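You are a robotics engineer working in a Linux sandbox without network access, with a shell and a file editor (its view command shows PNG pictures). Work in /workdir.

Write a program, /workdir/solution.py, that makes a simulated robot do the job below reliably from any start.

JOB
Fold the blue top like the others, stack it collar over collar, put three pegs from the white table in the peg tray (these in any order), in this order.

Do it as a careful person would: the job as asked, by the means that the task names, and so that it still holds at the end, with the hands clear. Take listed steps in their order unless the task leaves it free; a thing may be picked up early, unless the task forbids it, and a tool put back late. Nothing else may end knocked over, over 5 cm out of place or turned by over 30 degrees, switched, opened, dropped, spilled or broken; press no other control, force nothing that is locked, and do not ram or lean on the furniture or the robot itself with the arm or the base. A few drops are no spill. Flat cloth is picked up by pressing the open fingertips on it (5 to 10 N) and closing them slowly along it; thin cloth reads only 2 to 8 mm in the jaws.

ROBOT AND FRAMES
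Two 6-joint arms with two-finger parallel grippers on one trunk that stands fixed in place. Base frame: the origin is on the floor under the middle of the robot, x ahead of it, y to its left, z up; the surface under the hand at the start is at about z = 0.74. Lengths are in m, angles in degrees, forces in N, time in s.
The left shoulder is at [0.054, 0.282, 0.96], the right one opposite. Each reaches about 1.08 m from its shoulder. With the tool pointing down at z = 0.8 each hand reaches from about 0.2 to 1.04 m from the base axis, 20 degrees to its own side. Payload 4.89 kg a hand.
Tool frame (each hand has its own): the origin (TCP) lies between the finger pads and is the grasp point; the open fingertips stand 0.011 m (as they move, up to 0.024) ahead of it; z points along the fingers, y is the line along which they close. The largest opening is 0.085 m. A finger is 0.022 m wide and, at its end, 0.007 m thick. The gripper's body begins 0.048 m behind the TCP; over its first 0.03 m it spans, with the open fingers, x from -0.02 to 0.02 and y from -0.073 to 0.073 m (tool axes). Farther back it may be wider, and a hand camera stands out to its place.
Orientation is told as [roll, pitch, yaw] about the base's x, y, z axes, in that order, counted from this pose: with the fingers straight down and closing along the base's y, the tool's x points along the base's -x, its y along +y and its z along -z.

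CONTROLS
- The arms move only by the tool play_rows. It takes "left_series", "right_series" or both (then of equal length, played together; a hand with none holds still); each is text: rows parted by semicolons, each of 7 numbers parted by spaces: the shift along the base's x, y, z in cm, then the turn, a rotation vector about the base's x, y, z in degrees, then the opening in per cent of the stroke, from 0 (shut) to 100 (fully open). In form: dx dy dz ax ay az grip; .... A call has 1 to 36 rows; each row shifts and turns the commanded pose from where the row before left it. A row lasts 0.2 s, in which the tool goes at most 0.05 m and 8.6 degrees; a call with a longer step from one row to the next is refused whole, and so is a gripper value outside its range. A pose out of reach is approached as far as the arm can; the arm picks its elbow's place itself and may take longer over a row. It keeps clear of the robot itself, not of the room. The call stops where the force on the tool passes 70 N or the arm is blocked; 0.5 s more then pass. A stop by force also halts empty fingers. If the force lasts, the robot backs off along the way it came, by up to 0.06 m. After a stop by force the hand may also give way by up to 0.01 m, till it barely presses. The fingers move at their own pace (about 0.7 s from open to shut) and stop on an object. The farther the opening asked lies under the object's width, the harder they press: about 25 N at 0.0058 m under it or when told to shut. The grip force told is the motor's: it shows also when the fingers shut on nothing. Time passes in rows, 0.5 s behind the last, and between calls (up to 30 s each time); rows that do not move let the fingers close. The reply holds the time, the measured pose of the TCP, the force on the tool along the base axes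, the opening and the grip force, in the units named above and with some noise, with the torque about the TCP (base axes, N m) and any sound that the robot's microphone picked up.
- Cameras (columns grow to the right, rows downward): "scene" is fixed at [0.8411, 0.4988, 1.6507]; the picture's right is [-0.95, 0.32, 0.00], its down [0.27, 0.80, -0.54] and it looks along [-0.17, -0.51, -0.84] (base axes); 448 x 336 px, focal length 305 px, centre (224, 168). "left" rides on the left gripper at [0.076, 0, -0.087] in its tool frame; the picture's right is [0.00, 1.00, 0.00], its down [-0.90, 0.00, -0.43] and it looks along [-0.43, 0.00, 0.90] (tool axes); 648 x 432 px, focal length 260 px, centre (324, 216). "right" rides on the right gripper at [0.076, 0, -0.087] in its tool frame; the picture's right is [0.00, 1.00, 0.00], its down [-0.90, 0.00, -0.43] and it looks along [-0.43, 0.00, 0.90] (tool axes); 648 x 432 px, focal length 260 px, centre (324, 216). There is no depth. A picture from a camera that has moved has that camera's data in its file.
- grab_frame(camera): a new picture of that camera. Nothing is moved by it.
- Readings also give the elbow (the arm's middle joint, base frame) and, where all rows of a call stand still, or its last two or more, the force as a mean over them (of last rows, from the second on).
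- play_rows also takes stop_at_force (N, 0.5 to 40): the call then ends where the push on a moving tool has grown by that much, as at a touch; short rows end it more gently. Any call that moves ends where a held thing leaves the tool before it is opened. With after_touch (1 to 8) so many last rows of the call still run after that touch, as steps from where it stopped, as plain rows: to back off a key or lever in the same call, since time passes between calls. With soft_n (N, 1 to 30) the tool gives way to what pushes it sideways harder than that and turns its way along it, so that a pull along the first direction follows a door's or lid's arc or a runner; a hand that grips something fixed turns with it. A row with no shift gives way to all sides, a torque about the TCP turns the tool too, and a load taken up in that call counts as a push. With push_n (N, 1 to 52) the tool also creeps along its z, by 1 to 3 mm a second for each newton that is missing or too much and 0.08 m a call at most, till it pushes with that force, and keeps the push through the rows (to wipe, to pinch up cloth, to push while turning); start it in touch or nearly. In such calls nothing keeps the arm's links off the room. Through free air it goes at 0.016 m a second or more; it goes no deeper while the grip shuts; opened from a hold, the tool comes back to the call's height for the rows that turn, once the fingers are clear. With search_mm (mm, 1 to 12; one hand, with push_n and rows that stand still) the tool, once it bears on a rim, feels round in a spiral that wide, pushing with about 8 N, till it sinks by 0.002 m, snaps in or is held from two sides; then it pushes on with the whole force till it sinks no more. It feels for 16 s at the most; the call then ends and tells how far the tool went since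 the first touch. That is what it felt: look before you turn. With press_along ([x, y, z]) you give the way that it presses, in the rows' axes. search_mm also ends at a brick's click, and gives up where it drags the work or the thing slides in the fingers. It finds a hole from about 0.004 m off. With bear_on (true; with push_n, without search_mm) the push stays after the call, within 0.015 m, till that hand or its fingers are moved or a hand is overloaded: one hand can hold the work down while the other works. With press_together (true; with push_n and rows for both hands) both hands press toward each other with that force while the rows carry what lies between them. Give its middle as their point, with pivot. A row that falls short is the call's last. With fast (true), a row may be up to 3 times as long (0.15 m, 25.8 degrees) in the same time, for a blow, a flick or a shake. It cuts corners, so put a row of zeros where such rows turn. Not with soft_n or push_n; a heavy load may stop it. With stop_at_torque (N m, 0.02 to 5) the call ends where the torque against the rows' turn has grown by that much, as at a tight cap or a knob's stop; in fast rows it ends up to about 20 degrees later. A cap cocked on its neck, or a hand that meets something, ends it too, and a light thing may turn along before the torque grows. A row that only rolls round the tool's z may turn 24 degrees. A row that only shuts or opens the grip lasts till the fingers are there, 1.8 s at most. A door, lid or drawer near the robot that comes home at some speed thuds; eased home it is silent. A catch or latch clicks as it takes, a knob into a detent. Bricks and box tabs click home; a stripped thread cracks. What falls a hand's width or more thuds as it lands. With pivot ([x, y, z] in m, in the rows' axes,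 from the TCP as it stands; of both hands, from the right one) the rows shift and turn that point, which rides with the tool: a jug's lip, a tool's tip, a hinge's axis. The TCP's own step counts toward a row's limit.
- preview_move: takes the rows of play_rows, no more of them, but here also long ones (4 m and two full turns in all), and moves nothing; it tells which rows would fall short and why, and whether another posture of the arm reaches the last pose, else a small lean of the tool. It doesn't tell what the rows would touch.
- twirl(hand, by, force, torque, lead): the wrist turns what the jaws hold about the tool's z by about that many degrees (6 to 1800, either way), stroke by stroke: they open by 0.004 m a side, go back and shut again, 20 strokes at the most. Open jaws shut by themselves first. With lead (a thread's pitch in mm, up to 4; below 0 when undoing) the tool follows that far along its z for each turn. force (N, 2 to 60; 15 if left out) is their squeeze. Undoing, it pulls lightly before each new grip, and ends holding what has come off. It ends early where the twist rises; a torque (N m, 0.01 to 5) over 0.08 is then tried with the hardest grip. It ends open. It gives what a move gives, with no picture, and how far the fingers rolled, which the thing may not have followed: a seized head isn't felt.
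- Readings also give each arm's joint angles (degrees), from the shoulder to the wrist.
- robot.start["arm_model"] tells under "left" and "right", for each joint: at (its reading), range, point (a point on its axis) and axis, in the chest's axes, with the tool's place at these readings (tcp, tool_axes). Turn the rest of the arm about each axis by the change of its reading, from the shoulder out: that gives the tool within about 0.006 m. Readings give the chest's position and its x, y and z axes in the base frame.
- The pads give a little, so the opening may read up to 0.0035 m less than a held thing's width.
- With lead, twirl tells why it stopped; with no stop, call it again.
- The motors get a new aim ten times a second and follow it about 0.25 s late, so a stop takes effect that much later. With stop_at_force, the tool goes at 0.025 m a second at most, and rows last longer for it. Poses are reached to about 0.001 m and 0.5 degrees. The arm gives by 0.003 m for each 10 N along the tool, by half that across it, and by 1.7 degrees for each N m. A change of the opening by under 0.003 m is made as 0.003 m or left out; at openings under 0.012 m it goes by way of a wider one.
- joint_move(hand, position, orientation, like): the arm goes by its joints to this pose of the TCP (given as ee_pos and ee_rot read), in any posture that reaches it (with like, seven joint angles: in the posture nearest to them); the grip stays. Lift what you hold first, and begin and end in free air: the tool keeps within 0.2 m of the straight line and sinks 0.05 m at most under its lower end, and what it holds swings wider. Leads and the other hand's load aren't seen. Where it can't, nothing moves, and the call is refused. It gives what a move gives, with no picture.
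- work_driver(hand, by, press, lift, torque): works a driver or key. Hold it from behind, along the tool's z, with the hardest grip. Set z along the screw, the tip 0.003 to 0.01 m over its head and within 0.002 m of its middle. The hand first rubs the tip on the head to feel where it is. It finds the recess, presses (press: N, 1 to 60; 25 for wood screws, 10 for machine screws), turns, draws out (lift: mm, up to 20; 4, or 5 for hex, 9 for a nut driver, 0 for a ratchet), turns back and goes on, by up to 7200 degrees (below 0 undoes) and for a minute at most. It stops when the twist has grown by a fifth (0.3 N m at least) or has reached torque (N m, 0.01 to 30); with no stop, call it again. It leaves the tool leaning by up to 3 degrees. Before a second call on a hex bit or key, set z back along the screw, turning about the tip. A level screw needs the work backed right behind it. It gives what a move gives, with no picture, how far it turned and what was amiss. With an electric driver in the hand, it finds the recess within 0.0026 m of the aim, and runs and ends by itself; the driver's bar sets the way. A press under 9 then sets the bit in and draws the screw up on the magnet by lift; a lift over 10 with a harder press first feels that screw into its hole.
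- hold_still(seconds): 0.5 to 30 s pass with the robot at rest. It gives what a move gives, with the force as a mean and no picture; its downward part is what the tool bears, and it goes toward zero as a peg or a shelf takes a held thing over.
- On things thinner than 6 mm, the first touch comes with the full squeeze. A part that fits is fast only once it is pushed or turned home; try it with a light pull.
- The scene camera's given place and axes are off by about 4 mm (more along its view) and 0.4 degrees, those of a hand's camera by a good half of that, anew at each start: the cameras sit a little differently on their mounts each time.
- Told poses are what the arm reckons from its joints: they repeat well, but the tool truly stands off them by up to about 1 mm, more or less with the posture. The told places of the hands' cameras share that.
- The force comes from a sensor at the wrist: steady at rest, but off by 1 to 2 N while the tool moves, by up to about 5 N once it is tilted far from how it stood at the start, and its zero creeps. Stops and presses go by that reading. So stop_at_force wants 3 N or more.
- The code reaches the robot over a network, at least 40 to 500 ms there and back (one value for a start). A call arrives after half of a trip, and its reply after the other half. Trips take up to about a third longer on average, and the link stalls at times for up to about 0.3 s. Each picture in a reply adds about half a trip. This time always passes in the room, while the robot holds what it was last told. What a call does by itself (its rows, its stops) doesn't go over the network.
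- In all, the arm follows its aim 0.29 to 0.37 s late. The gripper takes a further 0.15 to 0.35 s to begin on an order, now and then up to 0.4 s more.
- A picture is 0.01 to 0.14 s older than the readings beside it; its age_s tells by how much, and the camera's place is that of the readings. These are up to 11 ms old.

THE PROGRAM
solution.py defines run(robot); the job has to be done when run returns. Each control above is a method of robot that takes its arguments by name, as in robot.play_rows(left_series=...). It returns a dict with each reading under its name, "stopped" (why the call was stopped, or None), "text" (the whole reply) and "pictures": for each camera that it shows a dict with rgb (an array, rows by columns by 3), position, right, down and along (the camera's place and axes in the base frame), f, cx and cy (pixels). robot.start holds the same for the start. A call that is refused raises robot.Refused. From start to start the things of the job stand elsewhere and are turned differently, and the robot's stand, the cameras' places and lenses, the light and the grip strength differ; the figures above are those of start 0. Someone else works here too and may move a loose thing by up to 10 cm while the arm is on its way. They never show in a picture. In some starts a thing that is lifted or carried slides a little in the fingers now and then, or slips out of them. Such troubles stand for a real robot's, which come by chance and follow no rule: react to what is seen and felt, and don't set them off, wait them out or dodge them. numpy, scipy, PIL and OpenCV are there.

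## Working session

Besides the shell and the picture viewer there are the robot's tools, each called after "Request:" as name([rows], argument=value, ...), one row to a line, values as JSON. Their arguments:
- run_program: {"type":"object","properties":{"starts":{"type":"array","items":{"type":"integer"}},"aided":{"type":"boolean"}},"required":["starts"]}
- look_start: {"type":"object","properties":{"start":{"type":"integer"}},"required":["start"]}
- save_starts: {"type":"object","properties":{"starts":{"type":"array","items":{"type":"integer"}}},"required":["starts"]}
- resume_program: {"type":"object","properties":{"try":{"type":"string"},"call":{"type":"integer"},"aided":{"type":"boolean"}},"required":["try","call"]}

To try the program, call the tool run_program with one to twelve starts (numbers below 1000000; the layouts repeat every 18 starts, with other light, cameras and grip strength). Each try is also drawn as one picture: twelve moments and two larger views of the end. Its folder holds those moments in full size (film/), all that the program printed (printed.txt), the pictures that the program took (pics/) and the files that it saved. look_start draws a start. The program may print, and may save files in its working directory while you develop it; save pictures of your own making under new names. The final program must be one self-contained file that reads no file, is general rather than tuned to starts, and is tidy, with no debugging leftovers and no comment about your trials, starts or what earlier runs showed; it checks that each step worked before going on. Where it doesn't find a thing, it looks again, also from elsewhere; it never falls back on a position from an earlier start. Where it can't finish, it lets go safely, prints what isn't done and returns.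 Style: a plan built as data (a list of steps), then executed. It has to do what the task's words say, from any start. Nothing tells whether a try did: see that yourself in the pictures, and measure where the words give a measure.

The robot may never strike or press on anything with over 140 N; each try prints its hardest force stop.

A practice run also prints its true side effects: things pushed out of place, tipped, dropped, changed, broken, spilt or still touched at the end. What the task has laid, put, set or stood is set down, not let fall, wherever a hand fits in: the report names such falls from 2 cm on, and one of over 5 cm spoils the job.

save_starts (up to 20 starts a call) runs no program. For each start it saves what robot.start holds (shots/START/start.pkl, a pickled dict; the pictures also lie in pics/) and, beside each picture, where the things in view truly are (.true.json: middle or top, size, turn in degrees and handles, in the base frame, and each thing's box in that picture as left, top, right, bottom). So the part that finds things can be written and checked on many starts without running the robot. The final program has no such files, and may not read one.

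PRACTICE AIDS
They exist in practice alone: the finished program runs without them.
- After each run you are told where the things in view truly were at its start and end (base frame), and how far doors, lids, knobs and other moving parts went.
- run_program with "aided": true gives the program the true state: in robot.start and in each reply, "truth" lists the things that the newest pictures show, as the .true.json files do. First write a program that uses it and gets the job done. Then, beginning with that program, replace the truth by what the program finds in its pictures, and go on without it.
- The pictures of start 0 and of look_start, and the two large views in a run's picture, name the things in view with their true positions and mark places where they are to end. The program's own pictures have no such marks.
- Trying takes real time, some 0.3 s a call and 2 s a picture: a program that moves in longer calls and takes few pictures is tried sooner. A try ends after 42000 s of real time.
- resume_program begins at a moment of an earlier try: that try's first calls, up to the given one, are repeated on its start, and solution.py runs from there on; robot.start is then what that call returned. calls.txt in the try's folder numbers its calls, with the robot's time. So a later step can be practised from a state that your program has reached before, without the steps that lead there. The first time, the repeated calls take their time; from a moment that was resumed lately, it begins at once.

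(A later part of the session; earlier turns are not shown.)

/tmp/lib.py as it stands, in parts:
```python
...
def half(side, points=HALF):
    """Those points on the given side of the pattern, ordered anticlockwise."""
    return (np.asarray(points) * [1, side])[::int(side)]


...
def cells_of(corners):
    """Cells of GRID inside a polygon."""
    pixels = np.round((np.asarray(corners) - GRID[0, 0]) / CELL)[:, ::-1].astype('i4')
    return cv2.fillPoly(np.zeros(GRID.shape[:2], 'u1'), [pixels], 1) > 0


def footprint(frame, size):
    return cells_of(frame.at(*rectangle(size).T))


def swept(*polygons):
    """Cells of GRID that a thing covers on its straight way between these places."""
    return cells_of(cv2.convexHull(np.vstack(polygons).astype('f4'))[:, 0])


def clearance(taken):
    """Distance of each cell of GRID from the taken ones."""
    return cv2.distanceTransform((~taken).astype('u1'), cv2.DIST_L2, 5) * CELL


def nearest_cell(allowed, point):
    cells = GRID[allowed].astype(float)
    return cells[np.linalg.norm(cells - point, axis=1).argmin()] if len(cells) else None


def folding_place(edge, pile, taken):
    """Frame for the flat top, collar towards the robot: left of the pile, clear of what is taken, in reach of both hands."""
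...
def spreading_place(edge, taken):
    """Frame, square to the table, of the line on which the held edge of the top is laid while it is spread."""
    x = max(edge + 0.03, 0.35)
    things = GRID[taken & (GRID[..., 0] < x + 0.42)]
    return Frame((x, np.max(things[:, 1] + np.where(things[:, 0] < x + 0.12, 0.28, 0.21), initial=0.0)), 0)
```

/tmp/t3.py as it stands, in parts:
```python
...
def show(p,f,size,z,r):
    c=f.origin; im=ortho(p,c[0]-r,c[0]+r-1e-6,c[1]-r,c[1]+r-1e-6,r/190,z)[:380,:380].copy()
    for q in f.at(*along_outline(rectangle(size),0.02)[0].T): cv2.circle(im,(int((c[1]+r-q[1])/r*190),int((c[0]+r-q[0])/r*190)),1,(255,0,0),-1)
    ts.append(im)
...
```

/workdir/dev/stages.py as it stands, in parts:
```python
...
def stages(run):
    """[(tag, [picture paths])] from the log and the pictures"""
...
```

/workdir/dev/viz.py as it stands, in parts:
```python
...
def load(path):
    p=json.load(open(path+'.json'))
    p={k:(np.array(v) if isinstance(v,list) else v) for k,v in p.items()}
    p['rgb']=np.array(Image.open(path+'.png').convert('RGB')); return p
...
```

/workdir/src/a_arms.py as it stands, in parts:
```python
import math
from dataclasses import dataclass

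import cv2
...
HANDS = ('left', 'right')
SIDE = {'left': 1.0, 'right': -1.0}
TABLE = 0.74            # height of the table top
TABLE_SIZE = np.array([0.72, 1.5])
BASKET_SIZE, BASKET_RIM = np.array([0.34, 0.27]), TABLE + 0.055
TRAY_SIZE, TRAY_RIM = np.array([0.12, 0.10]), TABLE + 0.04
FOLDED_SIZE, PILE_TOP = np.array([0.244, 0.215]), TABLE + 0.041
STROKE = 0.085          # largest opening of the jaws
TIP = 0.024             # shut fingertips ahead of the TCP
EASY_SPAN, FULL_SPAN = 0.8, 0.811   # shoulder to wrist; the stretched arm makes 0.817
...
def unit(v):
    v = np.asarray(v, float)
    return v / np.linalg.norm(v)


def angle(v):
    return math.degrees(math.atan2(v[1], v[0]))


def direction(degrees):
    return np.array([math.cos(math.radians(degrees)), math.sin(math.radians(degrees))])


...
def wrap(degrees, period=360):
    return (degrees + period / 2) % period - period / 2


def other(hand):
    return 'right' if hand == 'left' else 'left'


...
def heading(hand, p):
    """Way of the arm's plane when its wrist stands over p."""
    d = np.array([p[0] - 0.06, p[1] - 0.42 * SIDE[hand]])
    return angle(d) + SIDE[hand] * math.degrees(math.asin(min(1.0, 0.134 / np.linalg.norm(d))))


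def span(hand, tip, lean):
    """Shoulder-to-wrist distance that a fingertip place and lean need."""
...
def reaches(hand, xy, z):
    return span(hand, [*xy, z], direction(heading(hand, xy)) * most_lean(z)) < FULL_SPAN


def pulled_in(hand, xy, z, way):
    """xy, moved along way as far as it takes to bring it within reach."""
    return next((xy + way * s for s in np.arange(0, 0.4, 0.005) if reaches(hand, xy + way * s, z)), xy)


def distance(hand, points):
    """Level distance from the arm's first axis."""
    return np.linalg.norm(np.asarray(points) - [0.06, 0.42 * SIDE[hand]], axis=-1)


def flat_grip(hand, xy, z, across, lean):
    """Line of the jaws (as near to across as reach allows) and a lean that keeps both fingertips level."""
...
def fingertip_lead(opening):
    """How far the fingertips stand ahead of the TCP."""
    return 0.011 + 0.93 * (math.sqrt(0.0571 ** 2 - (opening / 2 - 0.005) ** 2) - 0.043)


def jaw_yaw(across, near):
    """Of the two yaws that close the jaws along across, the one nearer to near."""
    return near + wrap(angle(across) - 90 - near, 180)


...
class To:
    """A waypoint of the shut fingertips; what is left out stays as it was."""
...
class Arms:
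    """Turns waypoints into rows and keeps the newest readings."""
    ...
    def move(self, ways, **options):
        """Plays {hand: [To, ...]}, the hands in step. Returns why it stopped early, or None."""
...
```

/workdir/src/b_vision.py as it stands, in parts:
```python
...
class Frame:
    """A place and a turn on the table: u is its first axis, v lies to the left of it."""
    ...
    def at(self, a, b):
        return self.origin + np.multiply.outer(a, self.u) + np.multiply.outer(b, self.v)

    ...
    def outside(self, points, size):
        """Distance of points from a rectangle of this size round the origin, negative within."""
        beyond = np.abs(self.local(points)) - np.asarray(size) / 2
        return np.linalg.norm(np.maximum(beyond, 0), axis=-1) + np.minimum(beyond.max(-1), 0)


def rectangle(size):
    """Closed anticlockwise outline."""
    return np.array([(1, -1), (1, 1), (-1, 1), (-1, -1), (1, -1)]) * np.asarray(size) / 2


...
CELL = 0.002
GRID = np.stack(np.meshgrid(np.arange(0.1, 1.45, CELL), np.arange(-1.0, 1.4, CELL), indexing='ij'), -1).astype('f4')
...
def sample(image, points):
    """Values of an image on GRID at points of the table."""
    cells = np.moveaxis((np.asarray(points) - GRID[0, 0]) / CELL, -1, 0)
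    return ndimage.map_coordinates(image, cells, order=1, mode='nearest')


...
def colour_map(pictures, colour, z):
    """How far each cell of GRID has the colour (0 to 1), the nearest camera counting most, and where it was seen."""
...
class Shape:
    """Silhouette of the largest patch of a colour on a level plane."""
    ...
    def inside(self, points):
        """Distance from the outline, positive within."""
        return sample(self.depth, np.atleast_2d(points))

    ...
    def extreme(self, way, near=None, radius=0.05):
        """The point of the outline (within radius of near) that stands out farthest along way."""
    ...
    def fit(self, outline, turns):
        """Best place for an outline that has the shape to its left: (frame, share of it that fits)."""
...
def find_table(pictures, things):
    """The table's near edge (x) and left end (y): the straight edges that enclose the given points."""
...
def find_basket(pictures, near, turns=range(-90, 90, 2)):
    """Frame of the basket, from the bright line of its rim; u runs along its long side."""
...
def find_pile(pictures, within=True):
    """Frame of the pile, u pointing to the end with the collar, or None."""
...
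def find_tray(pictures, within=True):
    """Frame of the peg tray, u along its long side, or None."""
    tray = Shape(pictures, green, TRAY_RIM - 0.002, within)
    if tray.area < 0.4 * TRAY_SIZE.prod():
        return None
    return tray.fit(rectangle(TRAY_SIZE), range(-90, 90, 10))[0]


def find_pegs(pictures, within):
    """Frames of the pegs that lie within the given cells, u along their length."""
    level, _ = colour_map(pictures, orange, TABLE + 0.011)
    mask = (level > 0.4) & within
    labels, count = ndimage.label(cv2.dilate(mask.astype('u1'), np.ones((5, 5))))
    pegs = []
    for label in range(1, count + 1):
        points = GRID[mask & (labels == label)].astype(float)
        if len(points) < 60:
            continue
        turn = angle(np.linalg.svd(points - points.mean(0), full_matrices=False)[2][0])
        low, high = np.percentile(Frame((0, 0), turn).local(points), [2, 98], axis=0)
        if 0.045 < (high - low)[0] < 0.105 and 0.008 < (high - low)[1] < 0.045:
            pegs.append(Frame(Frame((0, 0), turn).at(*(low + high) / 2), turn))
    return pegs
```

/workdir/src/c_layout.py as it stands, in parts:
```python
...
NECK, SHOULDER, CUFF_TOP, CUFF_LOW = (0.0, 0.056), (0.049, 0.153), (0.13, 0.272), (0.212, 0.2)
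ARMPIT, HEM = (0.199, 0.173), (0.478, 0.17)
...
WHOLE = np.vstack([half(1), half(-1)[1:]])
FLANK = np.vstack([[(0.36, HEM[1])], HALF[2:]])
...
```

```bash
cd /workdir; cat > src/d_job.py <<'E'


# ---------------------------------------------------------------- handling

class Failed(Exception):
    """A step could not be carried through."""


@dataclass
class Spot:
    """A place to pinch on the edge of the cloth."""
    edge: object
    inward: object
    yaw: float              # of the two yaws that fit, the one nearer to this is taken
    lean: object = (0, 0)


def abreast(frame, a, z, apart, yaws=None, lean=None):
    """Waypoints for both hands, side by side across the frame's first axis."""
    return {h: To(pulled_in(h, frame.at(a, SIDE[h] * apart / 2), z, -frame.u), z, yaws and yaws[h], lean) for h in HANDS}


def together(*stages):
    return {h: [stage[h] for stage in stages] for h in stages[0]}


def release(xy, z, way, gap=0.018):
    """Waypoints that open the jaws a little and comb the held edge flat along way."""
    return [To(xy + way * 0.002, z, jaws=gap, rows=2), To(xy + way * 0.005, rows=2),
            To(xy + way * 0.04, z + 0.004, rows=3), To(z=z + 0.07)]


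class Worker:
    """Looking, pinching and carrying at the table."""

    def __init__(self, robot):
        self.arms = Arms(robot)
        self.edge, self.end = 0.2, 0.65     # near edge and left end of the table: the tightest until they are seen

    def go(self, ways, **options):
        stopped = self.arms.move(ways, **options)
        if stopped:
            raise Failed(stopped)

    def holds(self, hand):
        return self.arms.aim[hand][6] < 0.012 and self.arms.width(hand) > 0.0008

    def carry(self, ways, hands=None):
        """Moves and makes sure that the hands still hold what they held."""
        self.go(ways)
        for hand in hands or ways:
            if not self.holds(hand):
                raise Failed('the %s hand lost its hold' % hand)

    def rise(self, hand):
        return To(z=max(self.arms.z(hand), 0.9))

    def aside(self, hand, y):
        """Waypoint for an idle hand while the other one works as far across as y."""
        side = SIDE[hand]
        y = min(side * max(side * y + 0.42, 0.3), self.end - 0.15)
        return To([np.clip(self.arms.xy(hand)[0], 0.48, 0.7), y], 1.08, -45 * side, (0, 0), STROKE)

    def peer(self, hand, point, z, also=None):
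        """Picture from above point (or as near to it as the upright hand gets), the other hand out of the way."""
        xy = np.array([point[0], min(point[1], self.end - 0.15)])
        back = direction(heading(hand, xy))
        while span(hand, [*xy, z], (0, 0)) > EASY_SPAN:
            xy = xy - 0.01 * back
        across = min([point[1], (point if also is None else also)[1]], key=lambda y: SIDE[hand] * y)
        self.go({hand: [self.rise(hand), To(xy, z, angle(back), (0, 0), STROKE)],
                 other(hand): [self.rise(other(hand)), self.aside(other(hand), across)]})
        return self.arms.picture(hand)

    def overlook(self, frame, a, apart=0.38, first=None):
        """Pictures from both hands, on either side of a point of the frame's axis."""
        over = abreast(frame, a, 1.13, apart, {h: frame.turn - 90 * SIDE[h] for h in HANDS}, (0, 0))
        ways = {h: list((first or {}).get(h, [self.rise(h)])) for h in HANDS}
        for h in HANDS:
            over[h].jaws = STROKE
            ways[h] += [To()] * (max(map(len, ways.values())) - len(ways[h]))
        self.go({h: ways[h] + [over[h]] for h in HANDS})
        return [self.arms.picture(h) for h in HANDS]

    def cloth(self, pictures, z=TABLE + 0.005):
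        top = Shape(pictures, blue, z, GRID[..., 0] > self.edge - 0.12)
        if top.area < 0.008:
            raise Failed('the blue top is not in view')
        return top

    def pinch(self, spots, opening=0.036, level=TABLE):
        """Presses the open fingertips on the cloth's edge and shuts them along it. Returns the points now held."""
        held = {}
        for attempt in range(3):
            press, shut = {}, {}
            for hand, spot in spots.items():
                inward = unit(spot.inward)
                line, lean = flat_grip(hand, spot.edge + inward * 0.025, level, inward, np.asarray(spot.lean, float))
                tilt = math.radians(np.linalg.norm(lean))
                middle = spot.edge + inward * (max(0.012, (opening / 2 - 0.008) * (line @ inward)) + 0.006 * attempt)
                middle[0] = max(middle[0], self.edge + 0.012 + abs(line[0]) * opening / 2)
                held[hand] = middle + line * opening / 2 * (1 if line @ inward > 0.5 else 0.5)
                lead = unit(lean) * 0.008 if tilt > 0.1 else 0
                z = level + 0.011 * math.sin(tilt) - 0.0007 * attempt
                low = z - (TIP - fingertip_lead(opening)) * math.cos(tilt) - 0.0003
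                press[hand] = [To(middle + lead, low + 0.07, jaw_yaw(line, spot.yaw), lean, opening),
                               To(z=low + 0.008, rigid=True), To(z=low, rows=2, rigid=True)]
                shut[hand] = [To(held[hand] + lead, z + 0.0002, jaws=0, rows=5, rigid=True),
                              To(z=z + 0.0017, rows=3, rigid=True), To(z=z + 0.014, rows=2, rigid=True)]
            self.go(together(*({h: (press[h] + shut[h])[i] for h in spots} for i in range(6))))
            spots = {h: spot for h, spot in spots.items() if not self.holds(h)}
            if not spots:
                return held
        raise Failed('the cloth does not come up in the fingers')

    def stretch(self, apart):
        """Draws the hands apart until they are that far apart or the cloth between them is taut. Returns their distance."""
        left, right = self.arms.xy('left'), self.arms.xy('right')
        if np.linalg.norm(left - right) > apart - 0.012:
            return apart
        ends = {h: (left + right) / 2 + unit(left - right) * SIDE[h] * apart / 2 for h in HANDS}
        taut = self.arms.move({h: [To(ends[h])] for h in HANDS}, stop_at_force=4)
        return np.linalg.norm(self.arms.xy('left') - self.arms.xy('right')) - 0.008 if taut else apart

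    def slide(self, hand, find, guess, size, rim, goal):
        """Slides an open box by one of its walls to goal(box as found). Returns where it was found first."""
        first = None
        for _ in range(4):
            box = find(self.peer(hand, guess, rim + 2 * size[1] * 0.65))
            if box is None:
                raise Failed('the thing to be moved is not in view')
            box = Frame(box.origin, wrap(box.turn, 180) if first is None else target.turn + wrap(box.turn - target.turn, 180))
            if first is None:
                first, target = box, goal(box)
            if np.linalg.norm(box.origin - target.origin) < 0.02 and abs(box.turn - target.turn) < 8:
                return first
            wall = (0.004 - size[1] / 2) * np.sign(first.v[1])
            yaw = jaw_yaw(box.v, heading(hand, box.origin))
            self.go({hand: [To(box.at(0, wall), rim + 0.06, yaw, jaws=0.05), To(z=rim - 0.02), To(z=rim - 0.0199, jaws=0, rows=4)]})
            way = [To(target.at(0, wall), rim - 0.019, yaw + target.turn - box.turn, step=0.025)] if self.holds(hand) else []
            self.arms.move({hand: way + [To(jaws=0.03, rows=3)]})
            self.go({hand: [To(jaws=0.03), To(z=rim + 0.1)]})
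            guess = target.origin if way else box.origin
        raise Failed('the thing does not slide to its place')

    def let_go(self, over):
        """Sets down whatever the hands hold, opens them and lifts them clear."""
        arms = self.arms
        holding = [h for h in HANDS if self.holds(h)]
        if holding:
            places = np.array([arms.xy(h) for h in holding])
            high = max(arms.z(h) for h in holding) > 0.86
            shift = over - places.mean(0) if high else X * max(0.0, self.edge + 0.05 - places[:, 0].min())
            arms.move({h: [To(arms.xy(h) + shift, min(arms.z(h), 0.83), lean=(0, 0))] if h in holding
                       else [self.aside(h, (places + shift)[0, 1])] for h in HANDS})
            arms.move({h: [To(z=TABLE + 0.008)] for h in holding}, stop_at_force=4)
        arms.move({h: [To(jaws=max(arms.aim[h][6], 0.04), rows=3), To(z=max(arms.z(h), 0.95), lean=(0, 0))] for h in HANDS})


# ---------------------------------------------------------------- the steps

FOLD_LINE = 0.103       # distance of the side folds from the middle of the top
SLEEVE_GRIP = 'top'
DRAG_HEIGHT = 0.88
SURVEY_POSES = [((0.42, 0.42), (0.42, -0.25), 1.25, 0), ((0.58, 0.42), (0.58, -0.3), 1.15, 90),
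                ((0.55, 0.35), (0.55, -0.15), 1.15, -60), ((0.6, 0.2), (0.6, -0.55), 1.15, 0)]


class Job(Worker):
    """Each step raises Failed where it cannot go on, and returns a complaint where its result is not good."""

    def __init__(self, robot):
        super().__init__(robot)
        self.table = self.pile = self.tray = self.basket = None
        self.homes = {}             # where the things that were moved out of the way belong
        self.line = self.place = self.busy = self.tray_spot = None
        self.top = self.frame = self.size = self.corner = None
        self.in_basket, self.stacked, self.pegs_in = True, False, 0

    # -- the table

    def survey(self):
        pictures = []
        for left, right, z, yaw in SURVEY_POSES:
            self.go({'left': [To(left, z, -yaw, (0, 0), STROKE)], 'right': [To(right, z, yaw, (0, 0), STROKE)]})
            pictures += [self.arms.picture(h) for h in HANDS]
            if len(pictures) < 4:
                continue
            heap, self.pile = Shape(pictures, blue, TABLE + 0.04), find_pile(pictures)
            if heap.area < 0.01 or self.pile is None:
                continue
            self.edge, self.end = find_table(pictures, [heap.points.mean(0), self.pile.origin])
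            self.table = Frame([self.edge, self.end] + TABLE_SIZE * [0.5, -0.5], 0)
            self.tray = find_tray(pictures, footprint(self.table, TABLE_SIZE + 0.04))
            if self.tray is not None:
                self.basket = Frame(heap.points.mean(0), 0)
                return self.share_out_table()
        raise Failed('the top, the pile or the tray is not to be seen')

    def share_out_table(self):
        """Chooses where to spread and fold the top, and a place for the tray if it stands in the way."""
        pile, tray = footprint(self.pile, FOLDED_SIZE + 0.015), footprint(self.tray, TRAY_SIZE)
        folded = rectangle(FOLDED_SIZE).T
        for taken in (pile | tray, pile):
            self.place, self.line = folding_place(self.edge, self.pile, taken), spreading_place(self.edge, taken)
            lane = swept(self.pile.at(*folded), self.pile.at(*folded) + 0.2 * self.pile.v, self.place.at(folded[0] + 0.33, folded[1]))
            self.busy = (pile | lane | cells_of(self.place.at(*WHOLE.T)) | cells_of(self.line.at(WHOLE[:, 0] - 0.1, WHOLE[:, 1]))
                         | (GRID[..., 1] > self.line.origin[1] - 0.2))
            if not (lane & tray).any():
                break
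        if taken is pile:
            self.tray_spot = nearest_cell((clearance(self.busy) > 0.09) & footprint(self.table, TABLE_SIZE - 0.15), self.tray.origin)

    def loose_pegs(self, pictures, z=TABLE):
        """The pegs on the table that are not in the tray."""
        from_pile = self.pile.outside(GRID, FOLDED_SIZE)
        within = footprint(self.table, TABLE_SIZE - 0.02) & ~footprint(self.tray, TRAY_SIZE + 0.01)
        return find_pegs(pictures, z, within & ((from_pile > 0.022) | (from_pile < -0.022)))

    def scan_for_pegs(self, wanted):
        """Looks over the table, from further places while fewer loose pegs than wanted show."""
        pictures = []
        for shift, apart in ((0.05, 0.6), (0.4, 0.45), (-0.15, 0.45)):
            y = min(self.pile.origin[1] + shift, self.end - 0.45)
            pictures += self.overlook(Frame((np.clip(self.edge + 0.2, 0.48, 0.75), y), 0), 0, apart)
            self.tray = find_tray(pictures, footprint(self.table, TABLE_SIZE + 0.04)) or self.tray
            pegs = self.loose_pegs(pictures)
            if len(pegs) >= wanted:
                break
        return pegs

    def take_peg(self, peg, destination):
        """Picks up the peg with the hand that reaches both it and the destination best. Returns that hand."""
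        hand = min(HANDS, key=lambda h: max(0.86, *distance(h, [peg.origin, destination])) + 0.001 * SIDE[h])
        on_pile = self.pile.outside(peg.origin, FOLDED_SIZE) < 0
        ground = PILE_TOP + 0.025 * self.stacked if on_pile else TABLE
        pegs = self.loose_pegs([self.peer(hand, peg.origin, ground + 0.19, destination)], ground)
        if not pegs:
            raise Failed('the peg is no longer where it was')
        peg = min(pegs, key=lambda p: np.linalg.norm(p.origin - peg.origin))
        self.go({hand: [To(peg.origin, ground + 0.06, jaw_yaw(peg.v, heading(hand, peg.origin)), jaws=0.045),
                        To(z=ground + 0.0045), To(z=ground + 0.005, jaws=0.008, rows=4)]})
        if self.arms.width(hand) < 0.012:
            self.go({hand: [To(jaws=0.045, rows=2), To(z=0.9)]})
            raise Failed('the fingers missed the peg')
        return hand

    def set_peg_down(self, hand, xy, yaw, z):
        width = self.arms.width(hand)
        self.go({hand: [To(xy, max(self.arms.z(hand), 0.83), yaw), To(z=z + 0.022)]})
        if self.arms.width(hand) < 0.012:
            raise Failed('the peg slipped out of the fingers')
        self.arms.move({hand: [To(z=z)]}, stop_at_force=4)
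        self.go({hand: [To(jaws=width + 0.006, z=self.arms.z(hand) + 0.0001, rows=3), To(z=0.86)]})

    def park_pegs(self):
        """Moves the pegs that lie where the top is to be folded; they go into the tray only after the stacking."""
        for _ in range(6):
            pegs = self.scan_for_pegs(PEGS)
            corners = self.tray.at(*rectangle(TRAY_SIZE).T)
            tray = swept(corners, corners + (0 if self.tray_spot is None else self.tray_spot - self.tray.origin))
            free = clearance(self.busy if self.tray_spot is None else self.busy | tray)
            in_the_way = [p for p in pegs if sample(free, p.at(np.array([-0.038, 0, 0.038]), 0)).min() < 0.03]
            if not in_the_way:
                return None
            for peg in in_the_way:
                taken = self.busy | tray
                for neighbour in pegs:
                    taken = taken | footprint(neighbour, (0.076, 0.022))
                spot = nearest_cell((clearance(taken) > 0.085) & footprint(self.table, TABLE_SIZE - 0.14)
                                    & (distance('right', GRID) < 0.86) & (GRID[..., 0] > 0.34), (peg.origin + self.tray.origin) / 2)
                if spot is None:
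                    raise Failed('there is no room to put a peg aside')
                hand = self.take_peg(peg, spot)
                self.carry({hand: [To(z=0.83)]})
                self.set_peg_down(hand, spot, self.arms.yaw(hand), TABLE + 0.0055)
                peg.origin, peg.turn = spot, peg.turn
        raise Failed('pegs stay in the way')

    def slide_tray(self, goal):
        def find(picture):
            return find_tray([picture], footprint(self.table, TABLE_SIZE + 0.04))

        found = self.slide('right', find, self.tray.origin, TRAY_SIZE, TRAY_RIM, goal)
        self.tray = goal(found)
        return found

    def slide_basket(self, goal):
        def find(picture):
            heap = Shape([picture], blue, TABLE + 0.04)
            near = heap.points.mean(0) if self.in_basket and heap.area > 0.01 else self.basket.origin
            return find_basket([picture], near)

        found = self.slide('left', find, self.basket.origin, BASKET_SIZE, BASKET_RIM, goal)
        self.basket = goal(found)
        return found

    def make_room(self):
        """Slides the basket, and the tray if need be, out of the way."""
        def clear_of_top(basket):
            right = basket.at(*rectangle(BASKET_SIZE - 0.02).T)[:, 1].min()
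            needed = max(self.line.origin[1] + 0.28, self.place.at(*WHOLE.T)[:, 1].max() + 0.02)
            if right > needed:
                return basket
            y = np.clip(needed + BASKET_SIZE[1] / 2, basket.origin[1], self.end - BASKET_SIZE[1] / 2 + 0.01)
            return Frame((basket.origin[0], y), 0)

        if self.tray_spot is not None:
            self.homes.setdefault('tray', self.slide_tray(lambda tray: Frame(self.tray_spot, tray.turn)))
        self.homes.setdefault('basket', self.slide_basket(clear_of_top))

    def put_back(self):
        for name, slide in (('basket', self.slide_basket), ('tray', self.slide_tray)):
            if name in self.homes:
                slide(lambda _: self.homes[name])
                del self.homes[name]

    def fill_tray(self):
        slots = np.array([0.026, -0.026, 0.0])
        for _ in range(2 * PEGS):
            pegs = self.scan_for_pegs(PEGS - self.pegs_in)
            if not pegs:
                return None if self.pegs_in >= PEGS else 'only %d pegs were found' % self.pegs_in
            for peg in sorted(pegs, key=lambda p: np.linalg.norm(p.origin - self.tray.origin)):
                hand = self.take_peg(peg, self.tray.origin)
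                self.carry({hand: [To(z=0.83), To(self.tray.origin, 0.95, heading(hand, self.tray.origin))]})
                picture = self.arms.picture(hand)
                self.tray = find_tray([picture], footprint(self.table, TABLE_SIZE + 0.04)) or self.tray
                level, _ = colour_map([picture], orange, TABLE + 0.015)
                filled = [(sample(level, self.tray.at(*np.mgrid[s - 0.01:s + 0.011:CELL, -0.03:0.03:CELL])) > 0.4).mean() for s in slots]
                slot = np.argmin(np.maximum(filled, 0.15))
                self.go({hand: [To(z=0.83)]})
                self.set_peg_down(hand, self.tray.at(slots[slot], 0), jaw_yaw(self.tray.u, self.arms.yaw(hand)),
                                  TABLE + (0.011 if slots[slot] else 0.017))
                self.pegs_in += 1
        raise Failed('pegs stay outside the tray')

    def withdraw(self):
        self.go({h: [self.rise(h), To([0.48, 0.3 * SIDE[h]], 1.08, 0, (0, 0), STROKE)] for h in HANDS})

    # -- spreading the top

    def lane(self):
        """x and y of the middle of the line along which the hanging top is laid out."""
        return max(self.edge + 0.19, 0.5), self.line.origin[1]

    def take_corner(self):
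        """The left hand lets the top hang and lays it down; the right hand takes the end that hung lowest."""
        arms, (x, y) = self.arms, self.lane()
        if self.in_basket:
            picture = self.peer('left', self.basket.origin, 1.1, (x, y - 0.08))
            heap = self.cloth([picture], TABLE + 0.04)
            self.in_basket = self.basket.outside(heap.points.mean(0), BASKET_SIZE) < 0
        if self.in_basket:
            basket = find_basket([picture], self.basket.origin)
            xy = basket.origin if heap.inside(basket.origin)[0] > 0.04 else heap.points.mean(0)
            self.go({'left': [To(xy, 0.86, basket.turn, jaws=0.06)], 'right': [To([x, y - 0.38], 1.02, 90)]})
            lift = [To(z=TABLE + 0.026), To(xy + Y * 0.004, TABLE + 0.027, jaws=0, rows=3), To(z=TABLE + 0.03, rows=4), To(xy - Y * 0.05, 1.076)]
            lay = [To([x, y - 0.08], 1.056, 0), To([x, y - 0.06], 0.996), To([x, y + 0.18], 0.836)]
        else:
            top = self.cloth(self.overlook(self.line, 0.2))
            corner = top.extreme(Y - X) if self.corner is None else top.rim[np.linalg.norm(top.rim - self.corner, axis=1).argmin()]
            self.corner = None
            self.go({'right': [To([x, min(corner[1], y - 0.08) - 0.38], 1.02, 90)]})
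            self.pinch({'left': Spot(corner, top.inward(corner), heading('left', corner))})
            lift = [To(z=0.85), To([x, y - 0.1], 1.1), To([x, y - 0.18], 1.31, 0, direction(heading('left', [x, y - 0.18])) * 40)]
            lay = [To(rows=2), To([x, y - 0.16], 1.27), To([x, y + 0.24], 0.82, lean=(0, 0))]
        self.carry({'left': lift + lay, 'right': [To()] * (len(lift) + 2) + [To([x, y - 0.08], 1.05)]}, ['left'])
        self.in_basket = False
        top, hand = self.cloth([arms.picture('right')]), arms.xy('left')
        rim = top.rim[top.rim[:, 1] < hand[1] - 0.05]
        if len(rim) == 0:
            raise Failed('the top did not trail out')
        end = rim[np.linalg.norm(rim - hand, axis=1).argmax()]
        end = top.extreme(end - hand, end)
        inward = unit(top.inward(end) + unit(hand - end))
        self.pinch({'right': Spot(end, inward, angle(inward) - 90)})

    def take_opposite_corner(self):
        """The right hand lets the top hang from its corner; the left hand takes the sleeve that hangs lowest."""
        arms, (x, y) = self.arms, self.lane()
        high = pulled_in('right', np.array([x, y + 0.15]), 1.34, -Y)
        for twist in (-35, -75):
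            self.carry({'right': [To(z=arms.z('right') + 0.04), To(high - Y * 0.12, 0.98),
                                  To(high, 1.31, twist, direction(heading('right', high)) * 50), To(rows=2),
                                  To(high - Y * 0.01, 1.25), To(high - Y * 0.35, 0.976, lean=(0, 0))],
                        'left': [To(jaws=0.06, rows=3), To([x - 0.05, min(y + 0.42, self.end - 0.15)], 1.02, -90), To(jaws=STROKE),
                                 To(), To(), To(high)]}, ['right'])
            top = self.cloth([arms.picture('left')])
            end = top.extreme(Y)
            tip = top.extreme([-1, 0.5], end, 0.17)
            flank = top.rim[(top.rim[:, 1] < tip[1]) & (top.rim[:, 1] > tip[1] - 0.17) & (top.rim[:, 0] < end[0] + 0.05)]
            hull = cv2.convexHull(top.rim.astype('f4'))
            armpit = max((cv2.pointPolygonTest(hull, tuple(map(float, p)), True) for p in flank), default=0)
            if armpit > 0.014:
                break
        inward = top.inward(tip)
        self.pinch({'left': Spot(tip, inward, angle(inward) + 90)})

    def take_sleeves(self):
        """Lays the top down by its diagonal, which shows the other sleeve, and takes that with the right hand."""
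        arms = self.arms
        line = Frame((min(self.line.origin[0], 0.58), self.line.origin[1]), 0)
        level = {h: 0 for h in HANDS}
        self.carry(together(abreast(line, 0.34, 1.116, 0.44), abreast(line, 0.41, 1.076, 0.46, level),
                            abreast(line, 0.07, 0.806, 0.456, lean=(0, 0)), abreast(line, 0, 0.756, 0.456)))
        self.go({'right': release(arms.xy('right'), 0.756, -X) + [To(line.at(0.21, -0.06), 1.13, 90, jaws=STROKE)]})
        top = self.cloth([arms.picture('right')])
        frame, share = top.fit(half(1, FLANK), range(180, 270, 8))
        tip = top.extreme(frame.v, frame.at(*CUFF_TOP), 0.06)
        apart = np.linalg.norm(tip - arms.xy('left'))
        if share < 0.5 or not 0.38 < apart < 0.56:
            self.corner = top.extreme(X)
            raise Failed('the second sleeve does not show')
        self.pinch({'right': Spot(tip, -frame.v, angle(-frame.v) - 90)})

    def lay_by_sleeves(self):
        """Lets the top hang from its sleeves and lays it down, the hem away from the robot."""
        arms, line = self.arms, self.line
        apart = min(np.linalg.norm(arms.xy('left') - arms.xy('right')) - 0.004, 0.475)
        level = {h: 0 for h in HANDS}
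        self.carry(together({h: To(z=0.8) for h in HANDS}, abreast(line, 0.25, 1.1, apart - 0.01, level, (15, 0)),
                            abreast(line, 0.42, 1.17, apart, lean=(25, 0)), abreast(line, 0.42, 1.14, apart),
                            abreast(line, 0.09, 0.84, apart, lean=(0, 0)), abreast(line, 0, 0.757, apart)))
        self.top = self.cloth(self.overlook(line, 0.17, first={h: release(arms.xy(h), 0.757, -X) for h in HANDS}))
        self.frame = line
        if len(self.top.marks) > 100:
            self.corner = self.top.extreme(-Y)
            raise Failed('the top lies face up')

    def lay_by_hem(self):
        """Lets the top hang from the corners of its hem and lays it out flat, face down, on the folding place."""
        arms, top, was, place = self.arms, self.top, self.frame, self.place
        yaws = {h: place.turn - 45 * SIDE[h] for h in HANDS}
        far = top.rim[top.rim @ was.u > (top.rim @ was.u).max() - 0.13]
        spots = {}
        for h in HANDS:
            out = was.u + 0.75 * SIDE[h] * was.v
            corner = top.extreme(out, far[np.argmax(far @ out)], 0.02)
            spots[h] = Spot(corner, top.inward(corner), yaws[h])
        if np.linalg.norm(spots['left'].edge - spots['right'].edge) < 0.2:
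            raise Failed('the hem is bunched')
        self.pinch(spots)
        self.carry({h: [To(arms.xy(h) - 0.04 * was.u, 0.86)] for h in HANDS})
        apart = self.stretch(0.296)
        self.carry(together(abreast(place, 0.2, 1.04, apart, yaws, (0, 0)), abreast(place, 0.01, 1.25, apart),
                            abreast(place, -0.005, 1.22, apart), abreast(place, 0.04, 1.16, apart),
                            abreast(place, 0.409, 0.83, apart), abreast(place, 0.458, 0.757, apart)))
        ways = {h: unit(place.u + SIDE[h] * place.v) for h in HANDS}
        combs = {h: release(arms.xy(h), 0.757, ways[h] if reaches(h, arms.xy(h) + 0.04 * ways[h], 0.76) else SIDE[h] * place.v) for h in HANDS}
        self.top = self.cloth(self.overlook(place, 0.22, first=combs))
        self.frame, share = self.top.fit(WHOLE, place.turn + np.arange(-18, 19, 6))
        if share < 0.65 or self.top.area < 0.15:
            return 'the top does not lie flat'
        return None

    # -- folding

    def fold_in(self, hand, held):
        """Carries the held edge over the fold line of its side and lets it go."""
        frame, side = self.frame, SIDE[hand]
        a, b = frame.local(held)
        flap = abs(b) - FOLD_LINE
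        start, way = self.arms.xy(hand), -side * frame.v
        z = TABLE + 0.022 + 0.03 * flap
        end = pulled_in(hand, frame.at(a, side * (FOLD_LINE - flap + 0.008)), z, -frame.u)
        arc = [To(start + (end - start) * along, z + flap * up, lean=-way * 25 * tilt, step=0.035)
               for along, up, tilt in ((0.15, 0.35, 0.2), (0.5, 0.62, 0.6), (0.85, 0.35, 0.9), (1, 0, 1))]
        if not reaches(hand, end + way * 0.16, z):
            for to in arc:
                to.lean = (0, 0)
        self.carry({hand: arc})
        comb = way if reaches(hand, end + way * 0.04, z) else unit(way - frame.u)
        return release(end, z, comb, 0.016)

    def fold_sides(self, spots, apart=None):
        """Pinches both sides of the top at once and folds them in, one after the other."""
        frame = self.frame
        held = self.pinch(spots, 0.038)
        if apart:
            held = {h: frame.at(apart[0], SIDE[h] * apart[1] / 2) for h in HANDS}
            self.carry({h: [To(z=0.775), To(held[h], 0.775, jaw_yaw(frame.v, self.arms.yaw(h)), (0, 0))] for h in HANDS})
        comb = self.fold_in('right', held['right'])
        self.go({'right': comb + [To(frame.at(frame.local(held['right'])[0], -0.3), 0.95, lean=(0, 0))]})
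        self.top = self.cloth(self.overlook(frame, 0.24, first={'left': self.fold_in('left', held['left'])}))

    def fold_sleeves(self):
        top, frame = self.top, self.frame
        spots = {}
        for h in HANDS:
            out = SIDE[h] * frame.v
            if SLEEVE_GRIP == 'top':
                tip = top.extreme(out, frame.at(CUFF_TOP[0], SIDE[h] * CUFF_TOP[1]), 0.1)
                spots[h] = Spot(tip, unit(top.inward(tip) - out), frame.turn - 90 * SIDE[h])
            else:
                tip = top.rim[np.linalg.norm(top.rim - frame.at(0.165, SIDE[h] * 0.241), axis=1).argmin()]
                spots[h] = Spot(tip, unit(top.inward(tip) - out), frame.turn - 90 * SIDE[h])
        self.fold_sides(spots, (0.135, 0.478) if SLEEVE_GRIP == 'top' else None)
        if np.abs(frame.local(self.top.rim)[:, 1]).max() > 0.21:
            return 'a sleeve still sticks out'
        return None

    def fold_hems(self):
        top, frame = self.top, self.frame
        local = frame.local(top.rim)
        spots = {}
        for h in HANDS:
            side = SIDE[h]
            a = frame.local(top.extreme(frame.u + side * frame.v, frame.at(HEM[0], side * HEM[1]), 0.07))[0] - 0.02
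            while a > 0.36 and not reaches(h, frame.at(a, side * 0.06), TABLE + 0.022):
                a -= 0.005
            b = side * np.max(side * local[np.abs(local[:, 0] - a) < 0.008, 1])
            spots[h] = Spot(frame.at(a, b), -side * frame.v, frame.turn - 90 * side)
        self.fold_sides(spots)
        _, size = self.top.box(frame.u)
        if abs(size[1] - FOLDED_SIZE[1]) > 0.03:
            return 'the folded sides make it %.3f m wide' % size[1]
        return None

    def end_spots(self, top, frame, way):
        """Two spots near the corners of that end of the strip or bundle which faces way."""
        local = frame.local(top.rim)
        spots = {}
        for h in HANDS:
            b = SIDE[h] * 0.08
            a = way * np.max(way * local[np.abs(local[:, 1] - b) < 0.008, 0], initial=0)
            spots[h] = Spot(frame.at(a, b), -way * frame.u, frame.turn - 90 * SIDE[h], frame.v * (10 if h == 'right' else -10) * 1.0)
        return spots

    def fold_in_half(self, way=-1):
        """Lays one end of the strip (way -1: the collar's) on the other."""
        arms = self.arms
        strip, _ = self.top.box(self.frame.u)
        ends = strip.local(self.top.rim)[:, 0]
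        strip = Frame(strip.at((ends.min() + ends.max()) / 2, 0), strip.turn)
        held = self.pinch(self.end_spots(self.top, strip, way), 0.048 if way < 0 else 0.036)
        z, over = TABLE + 0.038, -way * strip.u
        ends = {h: strip.at(way * 0.012 - strip.local(held[h])[0], SIDE[h] * 0.08) for h in HANDS}
        back = max(np.linalg.norm(pulled_in(h, ends[h] + 0.07 * over, z, -strip.u) - ends[h] - 0.07 * over) for h in HANDS)
        ways = {}
        for h in HANDS:
            start, end = arms.xy(h) - back * strip.u, ends[h] - back * strip.u
            ways[h] = [To(start, arms.z(h) + 0.01)] + [To(start + (end - start) * along, height, jaw_yaw(strip.u, arms.yaw(h)), -strip.v * SIDE[h] * 10) for along, height in
                                                       ((0.12, 0.845), (0.35, 0.905), (0.6, 0.91), (0.87, 0.84), (1, z))]
        self.carry(ways)
        combs = {h: release(arms.xy(h), z, over, 0.024) for h in HANDS}
        return self.measure(self.overlook(strip, -way * 0.11 - back, first=combs), strip.u)

    def measure(self, pictures, along, z=TABLE + 0.015):
        """Finds the folded top. Returns what is wrong with its size or shape."""
        self.top = self.cloth(pictures, z)
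        self.frame, self.size = self.top.box(along)
        if np.abs(self.size - FOLDED_SIZE + 0.007).max() > 0.022 or self.top.area < 0.85 * self.size.prod():
            return 'the folded top measures %.3f by %.3f m' % tuple(self.size)
        return None

    # -- stacking

    def see_pile(self):
        self.pile = find_pile([self.peer('right', self.pile.origin, 1.08)]) or self.pile

    def turn_over(self):
        arms, bundle = self.arms, self.frame
        self.see_pile()
        goal, level, depth = self.pile, PILE_TOP, min(self.size[0], 0.26)
        if not all(reaches(h, goal.at(depth / 2 + 0.015, SIDE[h] * 0.08), level + depth + 0.02) for h in HANDS):
            y = max(self.place.origin[1], self.pile.origin[1] + 0.29)
            goal, level = Frame(pulled_in('right', np.array([self.pile.origin[0] + 0.19, y - 0.08]), 1.03, -X) + [-0.19, 0.08], 0), TABLE
        self.go(together(abreast(bundle, 0.1, 0.95, 0.3, {h: bundle.turn - 90 * SIDE[h] for h in HANDS}, (0, 0))))
        held = self.pinch(self.end_spots(self.top, bundle, 1), 0.05)
        inset = depth / 2 - np.mean([bundle.local(held[h])[0] for h in HANDS]) - 0.006
        yaws = {h: goal.turn - 90 * SIDE[h] for h in HANDS}
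        self.carry(together({h: To(arms.xy(h) - bundle.u * 0.05, 0.86) for h in HANDS}, {h: To(arms.xy(h) - bundle.u * 0.12, 1.03) for h in HANDS},
                            abreast(goal, depth / 2 + 0.015, level + depth + 0.02, 0.16, yaws), abreast(goal, depth / 2 + 0.005, level + depth - inset - 0.005, 0.16),
                            abreast(goal, 0.025, level + depth * 0.62, 0.16), abreast(goal, inset + 0.02 - depth / 2, level + 0.06, 0.16),
                            abreast(goal, inset - depth / 2, level + 0.025, 0.16)))
        self.go({h: release(arms.xy(h), level + 0.025, -goal.u, 0.035) for h in HANDS})
        self.stacked = level > TABLE
        return self.measure([self.peer('right', goal.origin, 1.08)], goal.u, level + 0.015)

    def pull_onto_pile(self):
        """Draws the folded top onto the pile by the middle of its side."""
        if self.stacked:
            return None
        arms, bundle = self.arms, self.frame
        self.see_pile()
        pile, local = self.pile, bundle.local(self.top.rim)
        edge = bundle.at(0, local[np.abs(local[:, 0]) < 0.015, 1].min())
        self.go({'left': [self.aside('left', edge[1])], 'right': [To(edge, 0.95, bundle.turn)]})
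        held = self.pinch({'right': Spot(edge, bundle.v, bundle.turn)}, 0.05)['right']
        a, b = bundle.local(held)
        yaw, z = arms.yaw('right') + pile.turn - bundle.turn, PILE_TOP + 0.025
        self.carry({'right': [To(held - bundle.v * 0.03, 0.86), To(pile.at(a, 0.16), DRAG_HEIGHT, yaw, (0, 0)), To(pile.at(a, 0.02)),
                              To(pile.at(a, b + 0.02), z + 0.03, step=0.03), To(pile.at(a, b), z, rows=2)]})
        self.go({'right': release(arms.xy('right'), z, -pile.v, 0.035)})
        self.stacked = True
        return self.measure([self.peer('right', pile.origin, 1.08)], pile.u, PILE_TOP + 0.015)


# ---------------------------------------------------------------- the plan

@dataclass(frozen=True)
class Step:
    name: str
    action: object
    tries: int = 3
    back_to: object = None      # the action to take up again after a failure (by default this step's own)
    tidying: bool = False       # done even when an earlier step has been given up


PLAN = [
    Step('find the things on the table', Job.survey),
    Step('put pegs that are in the way aside', Job.park_pegs, tries=6),
    Step('slide the basket out of the way', Job.make_room),
    Step('take the top by a corner', Job.take_corner),
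    Step('take the opposite corner', Job.take_opposite_corner, back_to=Job.take_corner),
    Step('take both sleeves', Job.take_sleeves, back_to=Job.take_corner),
    Step('lay the top face down', Job.lay_by_sleeves, back_to=Job.take_corner),
    Step('lay the top out flat', Job.lay_by_hem, back_to=Job.take_corner),
    Step('fold the sleeves in', Job.fold_sleeves, back_to=Job.take_corner),
    Step('fold the sides in', Job.fold_hems, back_to=Job.take_corner),
    Step('fold the top in half', Job.fold_in_half, back_to=Job.take_corner),
    Step('stack the top on the pile', Job.pull_onto_pile, back_to=Job.take_corner),
    Step('put the basket back', Job.put_back, tidying=True),
    Step('put the pegs in the tray', Job.fill_tray, tries=6, tidying=True),
    Step('take the hands away', Job.withdraw, tidying=True),
]


def run(robot):
    job = Job(robot)
    actions = [step.action for step in PLAN]
    tried, open_points = Counter(), {}
    index, given_up = 0, False
    while index < len(PLAN):
        step = PLAN[index]
        index += 1
        if given_up and (not step.tidying or job.tray is None):
            open_points[step.name] = 'not begun'
            continue
        failed = False
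        try:
            complaint = step.action(job)
        except Failed as failure:
            complaint, failed = str(failure), True
            job.let_go(job.line.at(0.2, 0) if job.line else np.array([0.6, 0.0]))
        open_points[step.name] = complaint
        if complaint:
            tried[step] += 1
            if tried[step] < step.tries:
                index = actions.index(step.back_to or step.action)
            else:
                given_up = given_up or failed
    for name, complaint in open_points.items():
        if complaint:
            print('Not done: %s (%s)' % (name, complaint))
E
python3 - <<'E'
s=open('/workdir/src/a_arms.py').read()
s=s.replace("import math\nfrom dataclasses","import math\nfrom collections import Counter\nfrom dataclasses").replace("STROKE = 0.085 ","PEGS = 3\nSTROKE = 0.085 ")
open('/workdir/src/a_arms.py','w').write(s)
s=open('/workdir/src/b_vision.py').read()
s=s.replace('''def find_pegs(pictures, within):
    """Frames of the pegs that lie within the given cells, u along their length."""
    level, _ = colour_map(pictures, orange, TABLE + 0.011)''','''def find_pegs(pictures, ground, within):
    """Frames of the pegs that lie within the given cells, u along their length."""
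    level, _ = colour_map(pictures, orange, ground + 0.011)''')
open('/workdir/src/b_vision.py','w').write(s)
E
python3 - <<'E'
import pickle
for i in list(range(18))+[19,37]:
    s=pickle.load(open(f'/workdir/shots/{i}/start.pkl','rb')); print(i,s['left_ee_pos'],s['right_ee_pos'],s['left_ee_rot'],s['right_ee_rot'],[round(float(x),2) for x in s['pictures']['scene']['position']])
E
```

```text
0 [0.5618, 0.2634, 1.0389] [0.5849, -0.2706, 1.0536] [0.0, 0.0, 0.0] [0.0, 0.0, 0.0] [0.84, 0.5, 1.65]
1 [0.5098, 0.233, 1.0463] [0.6833, -0.2675, 1.0361] [0.0, 0.0, 0.0] [0.0, -0.1, 0.0] [0.9, 0.63, 1.47]
2 [0.4412, 0.6445, 1.0921] [0.5595, 0.0304, 1.0274] [0.0, 0.0, -0.1] [0.0, 0.0, 0.0] [0.75, 0.97, 1.5]
3 [0.6761, 0.4334, 1.0768] [0.5509, -0.1049, 1.05] [0.1, 0.0, 0.0] [0.0, 0.0, 0.0] [-0.16, 1.03, 1.76]
4 [0.3577, 0.5272, 1.0739] [0.472, 0.0436, 1.0164] [0.0, 0.0, 0.0] [0.0, 0.0, 0.1] [0.82, 0.96, 1.58]
5 [0.6111, 0.2055, 1.0398] [0.6275, -0.3019, 1.0568] [0.0, 0.0, 0.0] [0.0, 0.0, 0.0] [0.11, -0.87, 1.47]
6 [0.3931, 0.5812, 1.0433] [0.56, 0.0248, 1.057] [0.1, 0.0, -0.1] [0.0, 0.0, 0.0] [0.79, 1.02, 1.97]
7 [0.4441, 0.4786, 1.023] [0.4726, 0.0411, 1.0029] [0.0, 0.0, 0.0] [0.0, 0.0, 0.0] [0.64, -0.71, 1.56]
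8 [0.6064, 0.4935, 1.0128] [0.556, -0.0691, 1.0751] [0.0, 0.0, 0.0] [0.1, 0.0, -0.1] [0.23, 0.76, 1.73]
9 [0.4182, 0.4412, 1.0766] [0.5604, -0.0228, 1.0567] [0.0, 0.0, -0.1] [0.1, -0.1, -0.1] [0.81, 0.75, 1.75]
10 [0.4853, 0.5111, 1.1044] [0.4712, 0.0536, 1.0172] [0.0, 0.0, 0.0] [0.0, 0.0, 0.0] [0.49, -1.09, 2.22]
11 [0.6448, 0.2718, 1.0806] [0.5499, -0.2715, 1.0056] [0.0, -0.1, 0.0] [0.1, 0.1, -0.1] [0.59, -0.76, 1.67]
12 [0.3974, 0.5108, 1.0714] [0.5593, 0.037, 1.0813] [0.0, 0.0, 0.1] [0.0, -0.1, 0.1] [0.64, 0.8, 1.74]
13 [0.4344, 0.6015, 1.009] [0.474, 0.0278, 1.1109] [0.0, 0.0, 0.0] [0.0, 0.0, 0.0] [0.88, 0.97, 1.57]
14 [0.5691, 0.2355, 1.0616] [0.6881, -0.3263, 1.0043] [0.0, 0.0, 0.0] [0.0, 0.0, 0.0] [1.04, 0.66, 1.62]
15 [0.3493, 0.4939, 1.0785] [0.5604, 0.0069, 1.0298] [0.0, 0.0, 0.0] [0.1, 0.0, 0.0] [0.55, 0.92, 1.8]
16 [0.4933, 0.2662, 1.1073] [0.5861, -0.2296, 1.0202] [0.0, 0.0, 0.0] [-0.1, -0.1, 0.1] [0.78, 0.83, 1.63]
17 [0.6035, 0.3147, 1.065] [0.6076, -0.2221, 1.0404] [0.0, 0.0, 0.0] [0.0, 0.0, 0.0] [1.13, 0.53, 1.7]
19 [0.5191, 0.2115, 1.0497] [0.5643, -0.2774, 1.0221] [0.0, 0.0, 0.0] [0.0, 0.0, 0.0] [0.14, 0.71, 1.4]
37 [0.6069, 0.2821, 1.0303] [0.6124, -0.2164, 1.0885] [-0.1, 0.0, 0.1] [0.0, 0.0, 0.0] [0.24, -0.86, 1.41]
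```

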